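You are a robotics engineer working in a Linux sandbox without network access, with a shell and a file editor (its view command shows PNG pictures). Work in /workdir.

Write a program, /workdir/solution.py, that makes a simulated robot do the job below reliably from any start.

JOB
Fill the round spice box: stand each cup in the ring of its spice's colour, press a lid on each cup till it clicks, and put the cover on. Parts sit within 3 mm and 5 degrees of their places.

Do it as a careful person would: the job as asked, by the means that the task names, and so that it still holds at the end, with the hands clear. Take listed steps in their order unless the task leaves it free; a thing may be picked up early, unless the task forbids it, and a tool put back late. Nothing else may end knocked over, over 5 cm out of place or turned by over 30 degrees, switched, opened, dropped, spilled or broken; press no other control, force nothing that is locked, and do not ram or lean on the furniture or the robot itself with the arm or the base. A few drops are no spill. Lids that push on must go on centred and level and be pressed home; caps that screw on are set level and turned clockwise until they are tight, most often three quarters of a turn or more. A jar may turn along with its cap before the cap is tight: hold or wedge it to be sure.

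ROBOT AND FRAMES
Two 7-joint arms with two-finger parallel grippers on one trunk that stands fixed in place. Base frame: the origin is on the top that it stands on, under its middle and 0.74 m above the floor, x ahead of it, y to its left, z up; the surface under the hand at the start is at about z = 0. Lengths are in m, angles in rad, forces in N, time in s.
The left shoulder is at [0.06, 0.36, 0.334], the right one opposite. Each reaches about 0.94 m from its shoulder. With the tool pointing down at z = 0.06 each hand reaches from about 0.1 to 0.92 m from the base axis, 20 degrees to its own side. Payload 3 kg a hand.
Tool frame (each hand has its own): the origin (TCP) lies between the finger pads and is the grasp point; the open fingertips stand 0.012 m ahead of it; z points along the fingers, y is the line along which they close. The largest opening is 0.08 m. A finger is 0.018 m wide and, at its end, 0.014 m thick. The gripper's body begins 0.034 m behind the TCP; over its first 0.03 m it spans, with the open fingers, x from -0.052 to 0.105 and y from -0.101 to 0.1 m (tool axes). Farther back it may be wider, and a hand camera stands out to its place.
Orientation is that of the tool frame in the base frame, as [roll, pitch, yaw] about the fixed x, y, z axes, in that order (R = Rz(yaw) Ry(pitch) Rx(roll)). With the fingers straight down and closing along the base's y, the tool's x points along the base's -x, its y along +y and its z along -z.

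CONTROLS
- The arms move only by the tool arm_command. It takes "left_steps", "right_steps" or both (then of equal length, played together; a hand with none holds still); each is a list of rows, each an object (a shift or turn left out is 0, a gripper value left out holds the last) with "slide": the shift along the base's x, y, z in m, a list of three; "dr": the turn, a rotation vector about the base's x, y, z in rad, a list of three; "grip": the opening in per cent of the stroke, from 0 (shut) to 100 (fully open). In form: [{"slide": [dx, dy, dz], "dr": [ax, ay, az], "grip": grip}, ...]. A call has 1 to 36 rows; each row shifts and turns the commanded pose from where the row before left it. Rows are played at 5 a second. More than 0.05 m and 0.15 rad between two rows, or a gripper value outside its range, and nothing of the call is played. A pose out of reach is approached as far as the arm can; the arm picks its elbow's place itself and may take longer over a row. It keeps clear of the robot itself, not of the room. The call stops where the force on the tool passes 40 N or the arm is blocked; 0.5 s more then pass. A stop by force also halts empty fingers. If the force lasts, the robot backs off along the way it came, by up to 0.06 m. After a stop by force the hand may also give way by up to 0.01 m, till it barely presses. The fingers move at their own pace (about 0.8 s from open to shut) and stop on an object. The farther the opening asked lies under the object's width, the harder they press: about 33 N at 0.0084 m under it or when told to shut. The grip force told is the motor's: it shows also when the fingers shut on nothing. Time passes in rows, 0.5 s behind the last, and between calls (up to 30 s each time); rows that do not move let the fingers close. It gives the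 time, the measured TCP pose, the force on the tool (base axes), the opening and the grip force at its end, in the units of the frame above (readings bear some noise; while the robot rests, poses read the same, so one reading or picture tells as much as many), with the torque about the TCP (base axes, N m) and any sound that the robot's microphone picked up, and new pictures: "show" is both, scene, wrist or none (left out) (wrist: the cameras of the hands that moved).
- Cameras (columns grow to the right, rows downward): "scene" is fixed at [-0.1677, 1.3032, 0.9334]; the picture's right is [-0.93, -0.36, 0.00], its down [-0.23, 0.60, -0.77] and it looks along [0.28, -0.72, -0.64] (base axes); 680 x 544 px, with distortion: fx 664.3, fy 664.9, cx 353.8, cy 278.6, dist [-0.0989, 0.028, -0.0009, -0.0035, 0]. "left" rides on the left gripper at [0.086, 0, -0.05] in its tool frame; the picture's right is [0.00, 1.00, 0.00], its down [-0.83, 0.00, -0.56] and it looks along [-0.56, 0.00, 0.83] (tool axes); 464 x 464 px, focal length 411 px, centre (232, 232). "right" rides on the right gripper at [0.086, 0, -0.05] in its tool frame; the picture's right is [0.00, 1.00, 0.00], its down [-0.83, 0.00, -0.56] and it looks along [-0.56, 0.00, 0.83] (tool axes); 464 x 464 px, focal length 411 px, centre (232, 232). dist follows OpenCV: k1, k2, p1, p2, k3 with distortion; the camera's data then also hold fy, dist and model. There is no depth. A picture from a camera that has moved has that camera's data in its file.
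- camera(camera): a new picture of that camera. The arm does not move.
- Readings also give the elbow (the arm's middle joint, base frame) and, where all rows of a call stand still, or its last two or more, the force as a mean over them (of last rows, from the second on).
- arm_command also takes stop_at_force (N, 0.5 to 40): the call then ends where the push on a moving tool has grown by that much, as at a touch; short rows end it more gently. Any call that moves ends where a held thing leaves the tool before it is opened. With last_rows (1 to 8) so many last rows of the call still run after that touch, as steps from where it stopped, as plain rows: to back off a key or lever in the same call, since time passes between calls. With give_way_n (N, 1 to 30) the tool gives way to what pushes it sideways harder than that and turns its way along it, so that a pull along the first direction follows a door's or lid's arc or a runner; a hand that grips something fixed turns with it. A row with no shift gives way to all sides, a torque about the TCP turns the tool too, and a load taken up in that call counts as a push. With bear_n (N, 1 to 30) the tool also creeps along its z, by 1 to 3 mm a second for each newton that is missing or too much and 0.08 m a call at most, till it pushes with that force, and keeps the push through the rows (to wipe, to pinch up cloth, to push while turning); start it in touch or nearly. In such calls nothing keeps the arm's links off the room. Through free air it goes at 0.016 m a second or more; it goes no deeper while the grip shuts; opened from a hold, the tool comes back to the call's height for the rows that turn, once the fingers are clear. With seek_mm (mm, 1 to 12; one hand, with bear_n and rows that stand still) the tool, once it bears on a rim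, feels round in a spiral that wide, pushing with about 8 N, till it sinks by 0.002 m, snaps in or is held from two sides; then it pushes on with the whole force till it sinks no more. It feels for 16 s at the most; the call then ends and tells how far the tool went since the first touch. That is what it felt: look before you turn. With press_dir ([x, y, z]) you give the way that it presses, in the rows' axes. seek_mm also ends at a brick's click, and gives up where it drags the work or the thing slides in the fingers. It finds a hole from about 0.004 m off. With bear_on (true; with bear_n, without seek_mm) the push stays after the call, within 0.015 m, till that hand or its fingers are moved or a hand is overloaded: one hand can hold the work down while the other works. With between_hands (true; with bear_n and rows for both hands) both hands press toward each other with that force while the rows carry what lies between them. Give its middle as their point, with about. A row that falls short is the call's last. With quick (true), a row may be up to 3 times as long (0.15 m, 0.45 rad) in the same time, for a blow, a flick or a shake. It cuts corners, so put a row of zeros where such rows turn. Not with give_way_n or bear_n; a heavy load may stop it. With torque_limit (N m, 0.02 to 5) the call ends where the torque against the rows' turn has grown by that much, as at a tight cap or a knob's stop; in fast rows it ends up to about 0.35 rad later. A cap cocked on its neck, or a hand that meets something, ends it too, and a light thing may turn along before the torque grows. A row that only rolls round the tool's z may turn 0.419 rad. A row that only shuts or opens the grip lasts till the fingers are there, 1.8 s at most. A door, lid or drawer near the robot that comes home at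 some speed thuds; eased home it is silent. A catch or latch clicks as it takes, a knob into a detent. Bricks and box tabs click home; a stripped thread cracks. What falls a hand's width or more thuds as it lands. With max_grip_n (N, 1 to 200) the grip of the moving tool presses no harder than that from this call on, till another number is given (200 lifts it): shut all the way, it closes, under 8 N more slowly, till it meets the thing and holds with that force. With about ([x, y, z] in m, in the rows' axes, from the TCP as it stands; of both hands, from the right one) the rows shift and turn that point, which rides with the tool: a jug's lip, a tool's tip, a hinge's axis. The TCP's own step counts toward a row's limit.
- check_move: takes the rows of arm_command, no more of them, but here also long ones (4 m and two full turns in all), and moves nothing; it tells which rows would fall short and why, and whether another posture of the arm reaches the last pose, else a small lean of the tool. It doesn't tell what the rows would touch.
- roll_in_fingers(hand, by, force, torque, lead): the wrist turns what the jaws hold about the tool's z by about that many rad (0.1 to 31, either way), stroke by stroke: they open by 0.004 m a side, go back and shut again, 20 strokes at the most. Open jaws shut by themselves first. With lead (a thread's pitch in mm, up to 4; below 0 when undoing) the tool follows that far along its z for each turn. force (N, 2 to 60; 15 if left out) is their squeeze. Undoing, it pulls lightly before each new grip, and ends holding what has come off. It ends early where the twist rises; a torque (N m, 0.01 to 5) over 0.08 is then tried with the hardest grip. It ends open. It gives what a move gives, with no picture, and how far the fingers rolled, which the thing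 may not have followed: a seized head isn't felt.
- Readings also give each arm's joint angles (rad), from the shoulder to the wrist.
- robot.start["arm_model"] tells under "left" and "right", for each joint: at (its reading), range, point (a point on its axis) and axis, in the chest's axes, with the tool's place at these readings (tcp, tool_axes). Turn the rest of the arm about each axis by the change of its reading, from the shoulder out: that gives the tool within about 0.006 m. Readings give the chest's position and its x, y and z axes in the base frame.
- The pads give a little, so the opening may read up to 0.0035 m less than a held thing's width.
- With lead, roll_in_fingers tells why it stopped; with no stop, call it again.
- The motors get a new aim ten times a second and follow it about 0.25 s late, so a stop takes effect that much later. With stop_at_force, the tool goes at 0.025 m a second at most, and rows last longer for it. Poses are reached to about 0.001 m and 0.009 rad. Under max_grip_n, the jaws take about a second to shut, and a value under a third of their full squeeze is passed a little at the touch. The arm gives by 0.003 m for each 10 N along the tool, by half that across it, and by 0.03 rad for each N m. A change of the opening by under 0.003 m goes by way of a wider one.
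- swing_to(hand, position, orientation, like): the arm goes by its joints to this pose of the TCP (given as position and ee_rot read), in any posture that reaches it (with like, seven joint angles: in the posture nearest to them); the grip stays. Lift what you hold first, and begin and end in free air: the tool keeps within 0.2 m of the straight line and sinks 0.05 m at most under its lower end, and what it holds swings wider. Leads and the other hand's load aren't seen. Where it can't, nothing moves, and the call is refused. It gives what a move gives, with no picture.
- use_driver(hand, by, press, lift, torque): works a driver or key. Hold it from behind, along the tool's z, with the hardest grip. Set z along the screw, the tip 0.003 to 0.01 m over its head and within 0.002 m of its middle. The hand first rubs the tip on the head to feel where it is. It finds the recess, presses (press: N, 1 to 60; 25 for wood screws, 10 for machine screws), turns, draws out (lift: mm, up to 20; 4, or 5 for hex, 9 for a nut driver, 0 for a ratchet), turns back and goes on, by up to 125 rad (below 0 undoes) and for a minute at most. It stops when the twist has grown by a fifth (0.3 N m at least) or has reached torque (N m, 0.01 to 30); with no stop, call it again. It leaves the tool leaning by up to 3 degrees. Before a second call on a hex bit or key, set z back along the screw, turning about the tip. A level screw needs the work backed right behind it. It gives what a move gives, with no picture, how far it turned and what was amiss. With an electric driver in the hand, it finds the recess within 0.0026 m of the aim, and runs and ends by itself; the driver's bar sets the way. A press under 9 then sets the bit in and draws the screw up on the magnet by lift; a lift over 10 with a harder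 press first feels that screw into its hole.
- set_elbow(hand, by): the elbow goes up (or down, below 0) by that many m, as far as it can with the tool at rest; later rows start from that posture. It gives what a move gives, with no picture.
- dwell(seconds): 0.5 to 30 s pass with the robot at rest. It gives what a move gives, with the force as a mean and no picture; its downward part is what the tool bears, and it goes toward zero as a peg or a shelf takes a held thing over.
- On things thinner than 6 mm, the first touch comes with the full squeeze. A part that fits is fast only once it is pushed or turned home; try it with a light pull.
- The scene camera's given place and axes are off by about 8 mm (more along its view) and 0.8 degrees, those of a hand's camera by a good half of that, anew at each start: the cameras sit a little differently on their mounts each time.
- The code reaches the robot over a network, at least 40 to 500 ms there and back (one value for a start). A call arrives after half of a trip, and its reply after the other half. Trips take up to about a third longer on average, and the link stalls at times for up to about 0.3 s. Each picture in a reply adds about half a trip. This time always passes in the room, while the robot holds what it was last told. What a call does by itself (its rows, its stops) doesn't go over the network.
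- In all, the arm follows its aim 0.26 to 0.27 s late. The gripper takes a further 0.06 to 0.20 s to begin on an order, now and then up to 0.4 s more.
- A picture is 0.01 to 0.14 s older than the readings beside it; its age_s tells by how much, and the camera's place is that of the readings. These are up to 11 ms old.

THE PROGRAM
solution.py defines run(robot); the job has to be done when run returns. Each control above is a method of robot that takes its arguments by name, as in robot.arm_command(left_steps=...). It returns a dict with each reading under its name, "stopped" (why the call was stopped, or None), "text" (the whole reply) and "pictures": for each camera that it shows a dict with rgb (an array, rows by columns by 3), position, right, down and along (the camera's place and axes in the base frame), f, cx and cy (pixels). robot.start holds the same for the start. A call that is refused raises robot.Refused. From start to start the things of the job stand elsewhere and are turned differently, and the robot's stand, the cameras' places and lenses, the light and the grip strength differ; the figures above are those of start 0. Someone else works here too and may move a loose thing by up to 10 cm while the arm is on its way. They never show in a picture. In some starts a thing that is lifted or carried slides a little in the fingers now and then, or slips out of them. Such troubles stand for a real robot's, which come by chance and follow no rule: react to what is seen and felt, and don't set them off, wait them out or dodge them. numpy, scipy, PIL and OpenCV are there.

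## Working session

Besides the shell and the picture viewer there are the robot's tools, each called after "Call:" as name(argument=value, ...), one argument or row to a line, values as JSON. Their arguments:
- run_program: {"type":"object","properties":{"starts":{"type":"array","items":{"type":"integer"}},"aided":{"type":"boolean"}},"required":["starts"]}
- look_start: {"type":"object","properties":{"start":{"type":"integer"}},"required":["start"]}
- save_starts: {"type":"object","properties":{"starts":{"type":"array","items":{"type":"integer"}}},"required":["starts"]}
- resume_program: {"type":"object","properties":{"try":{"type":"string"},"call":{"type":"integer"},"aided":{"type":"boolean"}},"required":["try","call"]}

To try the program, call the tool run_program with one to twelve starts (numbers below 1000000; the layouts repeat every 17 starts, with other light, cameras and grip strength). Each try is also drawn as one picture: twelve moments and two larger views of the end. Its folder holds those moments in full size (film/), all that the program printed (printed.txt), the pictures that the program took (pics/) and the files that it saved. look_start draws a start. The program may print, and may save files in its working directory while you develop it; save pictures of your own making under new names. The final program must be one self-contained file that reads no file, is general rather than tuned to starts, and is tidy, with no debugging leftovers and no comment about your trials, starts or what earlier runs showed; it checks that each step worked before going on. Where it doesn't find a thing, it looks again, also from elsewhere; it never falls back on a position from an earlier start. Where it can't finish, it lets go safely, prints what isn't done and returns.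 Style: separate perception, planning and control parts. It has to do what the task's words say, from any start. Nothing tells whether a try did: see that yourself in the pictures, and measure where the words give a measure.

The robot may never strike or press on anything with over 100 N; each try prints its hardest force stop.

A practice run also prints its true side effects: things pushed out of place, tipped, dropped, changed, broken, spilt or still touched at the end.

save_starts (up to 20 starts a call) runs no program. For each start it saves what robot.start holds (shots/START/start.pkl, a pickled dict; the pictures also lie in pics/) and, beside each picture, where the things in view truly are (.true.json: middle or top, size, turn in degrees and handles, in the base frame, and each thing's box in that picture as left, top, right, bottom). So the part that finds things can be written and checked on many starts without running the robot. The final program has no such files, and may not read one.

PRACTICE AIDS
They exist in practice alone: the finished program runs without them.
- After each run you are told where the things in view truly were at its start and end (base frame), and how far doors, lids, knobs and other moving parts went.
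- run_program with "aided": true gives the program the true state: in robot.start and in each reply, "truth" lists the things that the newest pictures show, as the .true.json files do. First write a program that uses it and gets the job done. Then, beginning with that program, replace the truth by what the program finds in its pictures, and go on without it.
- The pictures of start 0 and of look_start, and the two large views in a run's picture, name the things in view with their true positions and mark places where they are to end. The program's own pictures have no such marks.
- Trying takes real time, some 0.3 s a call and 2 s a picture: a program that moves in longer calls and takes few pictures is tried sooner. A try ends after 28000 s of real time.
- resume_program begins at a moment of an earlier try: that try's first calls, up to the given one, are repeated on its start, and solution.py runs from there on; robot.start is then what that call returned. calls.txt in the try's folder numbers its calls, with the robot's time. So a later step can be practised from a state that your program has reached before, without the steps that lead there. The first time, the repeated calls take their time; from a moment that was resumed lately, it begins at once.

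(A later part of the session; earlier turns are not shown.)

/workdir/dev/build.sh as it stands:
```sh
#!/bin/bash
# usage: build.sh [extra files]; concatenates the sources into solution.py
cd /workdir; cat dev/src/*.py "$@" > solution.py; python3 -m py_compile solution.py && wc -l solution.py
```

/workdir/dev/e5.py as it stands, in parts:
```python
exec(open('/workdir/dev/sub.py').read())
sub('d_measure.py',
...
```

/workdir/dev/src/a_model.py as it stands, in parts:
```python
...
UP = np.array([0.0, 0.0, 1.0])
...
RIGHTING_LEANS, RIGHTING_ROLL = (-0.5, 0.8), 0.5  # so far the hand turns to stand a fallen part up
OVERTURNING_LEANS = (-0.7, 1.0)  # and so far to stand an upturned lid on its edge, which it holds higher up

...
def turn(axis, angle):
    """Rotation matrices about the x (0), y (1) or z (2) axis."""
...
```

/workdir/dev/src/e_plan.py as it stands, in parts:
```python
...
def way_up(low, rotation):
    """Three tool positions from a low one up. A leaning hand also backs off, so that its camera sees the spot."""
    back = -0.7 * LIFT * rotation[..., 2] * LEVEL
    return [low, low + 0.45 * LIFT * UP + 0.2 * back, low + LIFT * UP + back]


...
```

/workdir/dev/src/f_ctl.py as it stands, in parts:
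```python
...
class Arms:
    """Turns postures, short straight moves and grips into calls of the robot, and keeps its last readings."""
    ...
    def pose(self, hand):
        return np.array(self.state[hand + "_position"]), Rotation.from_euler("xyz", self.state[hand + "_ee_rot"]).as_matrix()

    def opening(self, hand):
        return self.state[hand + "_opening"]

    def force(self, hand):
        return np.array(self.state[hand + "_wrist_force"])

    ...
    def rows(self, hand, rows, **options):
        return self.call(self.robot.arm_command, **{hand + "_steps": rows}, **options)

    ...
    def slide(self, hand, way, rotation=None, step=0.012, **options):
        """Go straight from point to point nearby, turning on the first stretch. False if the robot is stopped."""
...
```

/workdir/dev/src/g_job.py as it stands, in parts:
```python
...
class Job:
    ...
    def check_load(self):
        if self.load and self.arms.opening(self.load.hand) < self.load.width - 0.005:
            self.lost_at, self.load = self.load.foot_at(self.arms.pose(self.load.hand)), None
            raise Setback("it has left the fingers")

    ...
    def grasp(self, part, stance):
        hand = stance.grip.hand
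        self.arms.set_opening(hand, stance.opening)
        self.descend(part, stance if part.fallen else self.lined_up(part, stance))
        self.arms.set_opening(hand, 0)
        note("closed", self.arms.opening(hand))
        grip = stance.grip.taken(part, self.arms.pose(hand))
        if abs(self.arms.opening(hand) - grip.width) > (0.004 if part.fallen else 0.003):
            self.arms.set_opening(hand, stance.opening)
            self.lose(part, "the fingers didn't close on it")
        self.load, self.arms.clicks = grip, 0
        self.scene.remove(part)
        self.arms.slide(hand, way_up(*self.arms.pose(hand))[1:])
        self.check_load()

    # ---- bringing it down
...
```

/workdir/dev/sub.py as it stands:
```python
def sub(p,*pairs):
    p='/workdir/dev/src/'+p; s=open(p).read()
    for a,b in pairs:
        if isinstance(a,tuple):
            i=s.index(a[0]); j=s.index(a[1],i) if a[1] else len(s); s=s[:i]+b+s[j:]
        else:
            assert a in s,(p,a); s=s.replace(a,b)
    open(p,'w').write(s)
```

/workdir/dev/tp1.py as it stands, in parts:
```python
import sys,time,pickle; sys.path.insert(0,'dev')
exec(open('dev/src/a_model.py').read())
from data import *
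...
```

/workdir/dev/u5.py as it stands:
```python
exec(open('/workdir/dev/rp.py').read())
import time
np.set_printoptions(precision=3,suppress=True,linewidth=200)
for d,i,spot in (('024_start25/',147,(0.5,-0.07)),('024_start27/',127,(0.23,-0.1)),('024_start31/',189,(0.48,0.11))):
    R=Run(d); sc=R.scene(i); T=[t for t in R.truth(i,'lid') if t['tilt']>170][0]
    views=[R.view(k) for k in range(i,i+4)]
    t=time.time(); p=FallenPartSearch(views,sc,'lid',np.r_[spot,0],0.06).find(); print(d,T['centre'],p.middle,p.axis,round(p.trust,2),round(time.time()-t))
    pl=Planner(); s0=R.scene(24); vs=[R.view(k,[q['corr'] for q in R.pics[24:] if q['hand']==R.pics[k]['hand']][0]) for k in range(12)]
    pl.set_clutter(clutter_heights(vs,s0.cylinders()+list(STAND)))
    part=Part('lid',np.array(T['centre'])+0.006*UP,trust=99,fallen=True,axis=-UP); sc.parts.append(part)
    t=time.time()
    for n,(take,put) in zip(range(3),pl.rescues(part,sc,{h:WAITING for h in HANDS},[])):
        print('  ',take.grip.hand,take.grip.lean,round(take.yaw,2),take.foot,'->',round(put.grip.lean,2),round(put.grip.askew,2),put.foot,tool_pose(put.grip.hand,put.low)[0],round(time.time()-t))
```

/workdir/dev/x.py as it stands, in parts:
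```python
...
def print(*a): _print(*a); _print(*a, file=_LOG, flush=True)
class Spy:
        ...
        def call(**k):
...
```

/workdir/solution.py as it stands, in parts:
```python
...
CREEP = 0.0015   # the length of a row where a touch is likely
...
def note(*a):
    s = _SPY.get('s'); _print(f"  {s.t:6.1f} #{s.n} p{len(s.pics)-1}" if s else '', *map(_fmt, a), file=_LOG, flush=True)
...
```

View /workdir/dev/a.png

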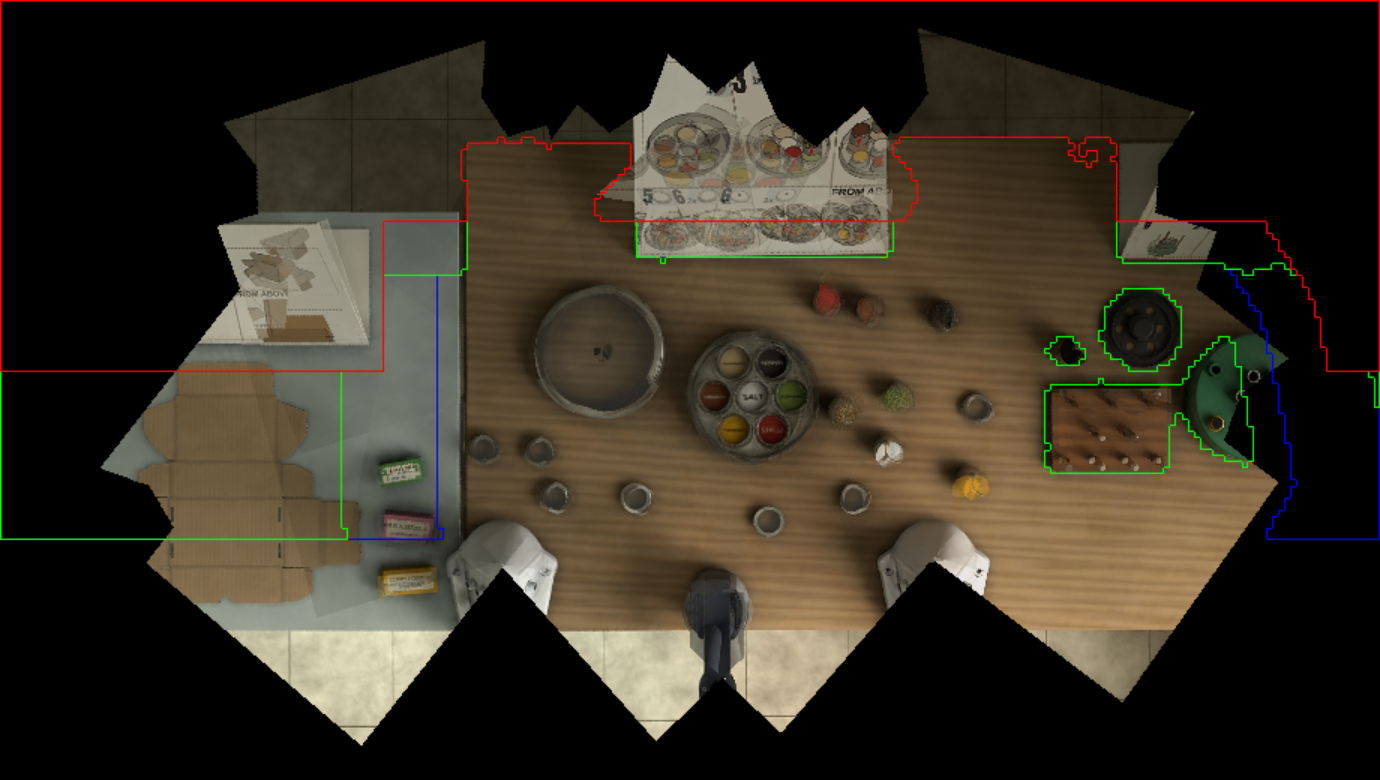

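```bash
cd /workdir/dev; python3 - <<'E'
exec(open('/workdir/dev/sub.py').read())
sub('a_model.py',
("OVERTURNING_LEANS = (-0.7, 1.0)","OVERTURNING_LEANS = (-0.7, 0.8)"))
E
python3 u5.py | grep -v "^024_start[23][71]"| head -4; ls *.py; head -30 e4.py e5.py 2>/dev/null | cut -c1-200; ls ../runs/020*; ls ../runs/024_start25 | head -20
```

```text
024_start25/ [0.507, -0.071, 0.006] [ 0.507 -0.071  0.006] [-0.008 -0.011 -1.   ] 0.58 35
   left -0.15 5.89 [ 0.507 -0.071  0.   ] -> 0.8 2.19 [ 0.3  -0.26  0.  ] [[ 0.305 -0.255  0.03 ]] 2
   left -0.15 6.02 [ 0.507 -0.071  0.   ] -> 0.8 2.19 [ 0.3  -0.26  0.  ] [[ 0.305 -0.255  0.03 ]] 2
   right -0.15 6.02 [ 0.507 -0.071  0.   ] -> 0.8 2.19 [ 0.46 -0.22  0.  ] [[ 0.459 -0.213  0.03 ]] 2
base.py
data.py
drops.py
e1.py
e2.py
e3.py
e4.py
e5.py
e6.py
edges.py
fl.py
kin.py
lay.py
load.py
m1.py
m2.py
m3.py
m4.py
m5.py
mont.py
nat.py
q.py
q2.py
rp.py
s1.py
s10.py
s11.py
s12.py
s13.py
s14.py
s15.py
s2.py
s3.py
s4.py
s5.py
s6.py
s7.py
s8.py
s9.py
sub.py
t1.py
t2.py
t3.py
t4.py
t5.py
t6.py
t7.py
tile.py
tk.py
tm1.py
tm2.py
tm3.py
tm4.py
tm5.py
tp1.py
tp2.py
tp3.py
tp4.py
tp5.py
tp6.py
tp7.py
tq.py
u1.py
u2.py
u3.py
u4.py
u5.py
u6.py
u7.py
x.py
==> e4.py <==
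exec(open('/workdir/dev/sub.py').read())
sub('d_measure.py',
("votes - 8 * (","votes - 40 * ("),
(("    weights = np.array([fix.shown if fix.shown > 0.25","def locate_seat"),'''    weights = np.array([fix.shown if fix.shown > 0.25 else 0 for fix in fixes])
    if weights.sum() < 0.5 or np.average([fix.score for fix in fixes], 0, weights) < FAIR_SCORE:
        return None
    shift = np.average([fix.foot - foot for fix, (_, foot, _) in zip(fixes, box_outlines(box))], 0, weights)
    return replace(box, centre=box.centre + shift)


'''))
sub('e_plan.py',
("""    cost: float

""","""    cost: float
    on_box: bool = False

"""),
("""        cylinders = scene.cylinders(but=part) + (part.cylinders()[:-1] if part else [])
""","""        cylinders = scene.cylinders(but=part) + (part.cylinders()[:-1] if part else [])
        fingertips = ((hand_outline(0) - grip.foot) @ grip.axis).min()
        foot = np.r_[foot[:2], max(foot[2], 0.0015 - fingertips)]
"""),
("+ 6 * grip.lean ** 2) for stance in stances]","+ 6 * grip.lean ** 2, on_box=True)\n                for stance in stances]"),
)
sub('g_job.py',
("if stance.foot[2] > 0:","if stance.on_box:"),
(("    def check_place","    def grasp("),'''    def check_place(self, hand, part, reach, least_score):
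        """Look whether the part still stands where it was seen. Gives the picture and the part's place in it."""
        view = self.arms.picture(hand)

==> e5.py <==
exec(open('/workdir/dev/sub.py').read())
sub('d_measure.py',
("""    "box": ((BOX_BORE, 0.0348, 0),),
}
""","""    "box": ((BOX_BORE, 0.0348, 0),),
}
EDGES["seated cup"] = EDGES["cup"] + 2 * EDGES["cup"][:1]  # the rim counts most: the ring's edges resemble the others
"""),
("""    return [("ring", box.ring(i), box.cylinders(but=i)) if box.state(i) == "empty"
            else (box.state(i), box.seat(box.state(i), i), box.cylinders(but=i)) for i in range(7)
            ] + [("box", box.centre, box.cylinders()[1:])]
""","""    uppermost = {"empty": ("ring", 0), "cup": ("seated cup", SHAPES["cup"].seat), "lid": ("lid", SHAPES["lid"].seat)}
    rings = [(uppermost[box.state(i)], box.ring(i), box.cylinders(but=i)) for i in range(7)]
    return [(kind, ring + height * UP, around) for (kind, height), ring, around in rings] + [("box", box.centre, box.cylinders()[1:])]
"""))
sub('g_job.py',
(("        if not any(view and is_in_place","    def carry_to"),'''        view = next((view for view in views if view and is_in_place(view, box, kind, ring)), None)
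        if view is None:
            self.lost_at = seat
            raise Setback("it isn't to be seen in its place")
        self.scene.box = confirm_box(view, box) or box

'''))
../runs/020_start12:
calls.txt
film
film.png
notes.txt
pics
printed.txt
solution.py
spy.pkl

../runs/020_start2:
calls.txt
film
film.png
notes.txt
pics
printed.txt
solution.py
spy.pkl
calls.txt
film
film.png
notes.txt
pics
printed.txt
solution.py
spy.pkl
```

```bash
cd /workdir/dev; sed -n '640,646p' ../runs/024_start25/calls.txt | cut -c1-120; sed -n '826,832p' ../runs/024_start34/calls.txt | cut -c1-120
cat > e7.py <<'E'

def run(robot):
    arms = Arms(robot); hand = 'right'
    def rep(tag):
        arms.call(robot.dwell, seconds=0.5)
        T = robot.camera(camera='scene').get('truth') or []
        print(tag, arms.pose(hand)[0], arms.force(hand), arms.opening(hand), [(t['name'], t['centre'], t['tilt']) for t in T if 'box' in t['name'] and 'cover' not in t['name']][:1])
    low, rot = arms.pose(hand); rep('start')
    for h in (0.006, 0.012, 0.018):
        arms.slide(hand, [low + h * UP], step=0.004); rep(f'up {h}')
    here = low + 0.018 * UP
    for name, axis, a in (('y', 1, 0.2), ('x', 0, 0.12), ('z', 2, 0.2)):
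        for s in (1, -1, 0):
            arms.slide(hand, [here], rot @ turn(axis, s * a), stop_at_force=20); rep(f'{name} {s}')
        if arms.force(hand)[2] > -3: return
    for k in range(2):
        arms.rows(hand, [{'slide': [0, 0, d]} for d in (0.015, -0.015) * 3]); rep('shake')
E
cd ..; dev/build.sh dev/x.py dev/e7.py
```

```text
640 1175.9 s arm_command
641 1178.0 s swing_to
642 1179.6 s arm_command
643 1180.7 s dwell
644 1180.8 s camera
645 1184.3 s swing_to
646 1186.7 s swing_to
826 1511.8 s arm_command
827 1513.8 s arm_command
828 1515.2 s arm_command
829 1516.4 s arm_command
830 1518.4 s arm_command
831 1520.5 s swing_to
832 1522.0 s swing_to
2105 solution.py
```

Call:
resume_program(
  try="024_start34",
  call=829,
  aided=true,
)

```text
start 34: the program ran to its end; ended at 1509 s after 20 calls; force stops 0; side effects: dabba lid4 is still touched; picture: runs/025_start34/film.png
truly, at the start (base frame, m): round spice box middle [0.335, 0.34, 0.018], turned -90.0 degrees; salt cup middle [0.402, -0.059, 0.02], turned -122.0 degrees; turmeric cup middle [0.238, 0.15, 0.02], turned -154.0 degrees; chilli cup middle [0.33, 0.177, 0.02], turned -74.0 degrees; cardamom cup middle [0.097, 0.095, 0.02], turned 95.0 degrees; pepper cup middle [0.23, -0.073, 0.02], turned -6.0 degrees; coriander cup middle [0.319, -0.027, 0.02], turned 123.0 degrees; cinnamon cup middle [0.432, 0.102, 0.02], turned 0.0 degrees; box cover middle [0.4, 0.626, 0.028], turned 95.0 degrees; cup lid middle [0.3, 0.07, 0.006], turned 165.0 degrees; cup lid middle [0.507, 0.37, 0.006], turned -169.0 degrees; cup lid middle [0.229, 0.524, 0.006], turned 75.0 degrees; cup lid middle [0.098, 0.703, 0.006], turned 14.0 degrees; cup lid middle [0.153, 0.452, 0.006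], turned 169.0 degrees; cup lid middle [0.214, 0.687, 0.006], turned -34.0 degrees; leaflet middle [0.656, 0.355, 0.133], turned -91.0 degrees
truly, at the end (base frame, m): round spice box middle [0.336, 0.336, 0.018], turned -89.0 degrees; salt cup middle [0.336, 0.336, 0.024], turned 157.0 degrees; turmeric cup middle [0.28, 0.367, 0.024], turned 143.0 degrees; chilli cup middle [0.281, 0.303, 0.024], turned -111.0 degrees; cardamom cup middle [0.337, 0.273, 0.024], turned -40.0 degrees; pepper cup middle [0.392, 0.306, 0.024], turned -78.0 degrees; coriander cup middle [0.39, 0.368, 0.024], turned -142.0 degrees; cinnamon cup middle [0.334, 0.401, 0.031], turned -24.0 degrees; box cover middle [0.4, 0.626, 0.028], turned 95.0 degrees; cup lid middle [0.28, 0.37, 0.046], turned -136.0 degrees; cup lid middle [0.336, 0.336, 0.043], turned 166.0 degrees; cup lid middle [0.337, 0.273, 0.043], turned -167.0 degrees; cup lid middle [0.392, 0.306, 0.043], turned -6.0 degrees; cup lid middle [0.261, 0.325, 0.047], turned -138.0 degrees; cup lid middle [0.39, 0.368, 0.044], turned 43.0 degrees; cup lid middle [0.336, 0.396, 0.055], turned -160.0 degrees
start [0.26 0.32 0.06] [1.3 2.5 1.9] 0.0115 [('round spice box', [0.335, 0.34, 0.018], 0)]
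up 0.006 [0.26 0.32 0.06] [-1.9  1.2 -7.7] 0.0112 [('round spice box', [0.336, 0.338, 0.018], 0)]
up 0.012 [0.26 0.32 0.07] [-0.1 -0.3  0.8] 0.0108 [('round spice box', [0.336, 0.336, 0.018], 0)]
up 0.018 [0.26 0.32 0.08] [ 0.5 -1.1  0.2] 0.0108 [('round spice box', [0.336, 0.336, 0.018], 0)]
y 1 [0.26 0.32 0.08] [1.8 1.2 0. ] 0.0108 [('round spice box', [0.336, 0.336, 0.018], 0)]
y -1 [0.26 0.32 0.08] [-1.7 -3.2  1.5] 0.0107 [('round spice box', [0.336, 0.336, 0.018], 0)]
y 0 [0.26 0.32 0.08] [-0.4 -0.1  0.2] 0.0107 [('round spice box', [0.336, 0.336, 0.018], 0)]
```

```bash
cd /workdir; wc -l dev/src/*.py | tail -1; cat > dev/e7.py <<'E'

def run(robot):
    arms = Arms(robot); hand = 'right'
    def rep(tag):
        T = robot.camera(camera='scene').get('truth') or []
        print(tag, arms.pose(hand)[0], arms.force(hand), arms.opening(hand), [(t['centre'], t['tilt']) for t in T if 'box' in t['name'] and 'cover' not in t['name']][:1])
    low, rot = arms.pose(hand)
    way = way_up(low, rot)
    arms.slide(hand, way[1:2], step=0.003); rep('eased')
    arms.slide(hand, way[2:]); rep('up')
    arms.call(robot.dwell, seconds=1.0); rep('end')
E
dev/build.sh dev/x.py dev/e7.py
```

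```text
  2039 total
2099 solution.py
```

Call:
resume_program(
  try="024_start34",
  call=829,
  aided=true,
)

```text
start 34: the program ran to its end; ended at 1500 s after 6 calls; force stops 0; side effects: dabba lid4 is still touched; picture: runs/026_start34/film.png
truly, at the start (base frame, m): round spice box middle [0.335, 0.34, 0.018], turned -90.0 degrees; salt cup middle [0.402, -0.059, 0.02], turned -122.0 degrees; turmeric cup middle [0.238, 0.15, 0.02], turned -154.0 degrees; chilli cup middle [0.33, 0.177, 0.02], turned -74.0 degrees; cardamom cup middle [0.097, 0.095, 0.02], turned 95.0 degrees; pepper cup middle [0.23, -0.073, 0.02], turned -6.0 degrees; coriander cup middle [0.319, -0.027, 0.02], turned 123.0 degrees; cinnamon cup middle [0.432, 0.102, 0.02], turned 0.0 degrees; box cover middle [0.4, 0.626, 0.028], turned 95.0 degrees; cup lid middle [0.3, 0.07, 0.006], turned 165.0 degrees; cup lid middle [0.507, 0.37, 0.006], turned -169.0 degrees; cup lid middle [0.229, 0.524, 0.006], turned 75.0 degrees; cup lid middle [0.098, 0.703, 0.006], turned 14.0 degrees; cup lid middle [0.153, 0.452, 0.006], turned 169.0 degrees; cup lid middle [0.214, 0.687, 0.006], turned -34.0 degrees; leaflet middle [0.656, 0.355, 0.133], turned -91.0 degrees
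truly, at the end (base frame, m): round spice box middle [0.33, 0.33, 0.018], turned -90.0 degrees; salt cup middle [0.331, 0.329, 0.024], turned 155.0 degrees; turmeric cup middle [0.275, 0.36, 0.024], turned 139.0 degrees; chilli cup middle [0.275, 0.297, 0.024], turned -111.0 degrees; cardamom cup middle [0.33, 0.265, 0.024], turned -38.0 degrees; pepper cup middle [0.385, 0.298, 0.024], turned -79.0 degrees; coriander cup middle [0.386, 0.361, 0.024], turned -142.0 degrees; cinnamon cup middle [0.331, 0.393, 0.031], turned -22.0 degrees; box cover middle [0.4, 0.626, 0.028], turned 95.0 degrees; cup lid middle [0.276, 0.365, 0.046], turned -138.0 degrees; cup lid middle [0.331, 0.329, 0.043], turned 165.0 degrees; cup lid middle [0.33, 0.265, 0.043], turned -166.0 degrees; cup lid middle [0.385, 0.298, 0.043], turned -7.0 degrees; cup lid middle [0.262, 0.322, 0.099], turned -143.0 degrees; cup lid middle [0.385, 0.361, 0.044], turned 43.0 degrees; cup lid middle [0.346, 0.375, 0.037], turned -149.0 degrees
eased [0.26 0.32 0.09] [ 0.3 -0.5 -1. ] 0.0111 [([0.33, 0.329, 0.018], 0)]
up [0.26 0.32 0.14] [ 0.3  0.1 -0.3] 0.0105 [([0.33, 0.33, 0.018], 0)]
end [0.26 0.32 0.13] [-0.7 -0.7  0.3] 0.0105 [([0.33, 0.33, 0.018], 0)]
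```

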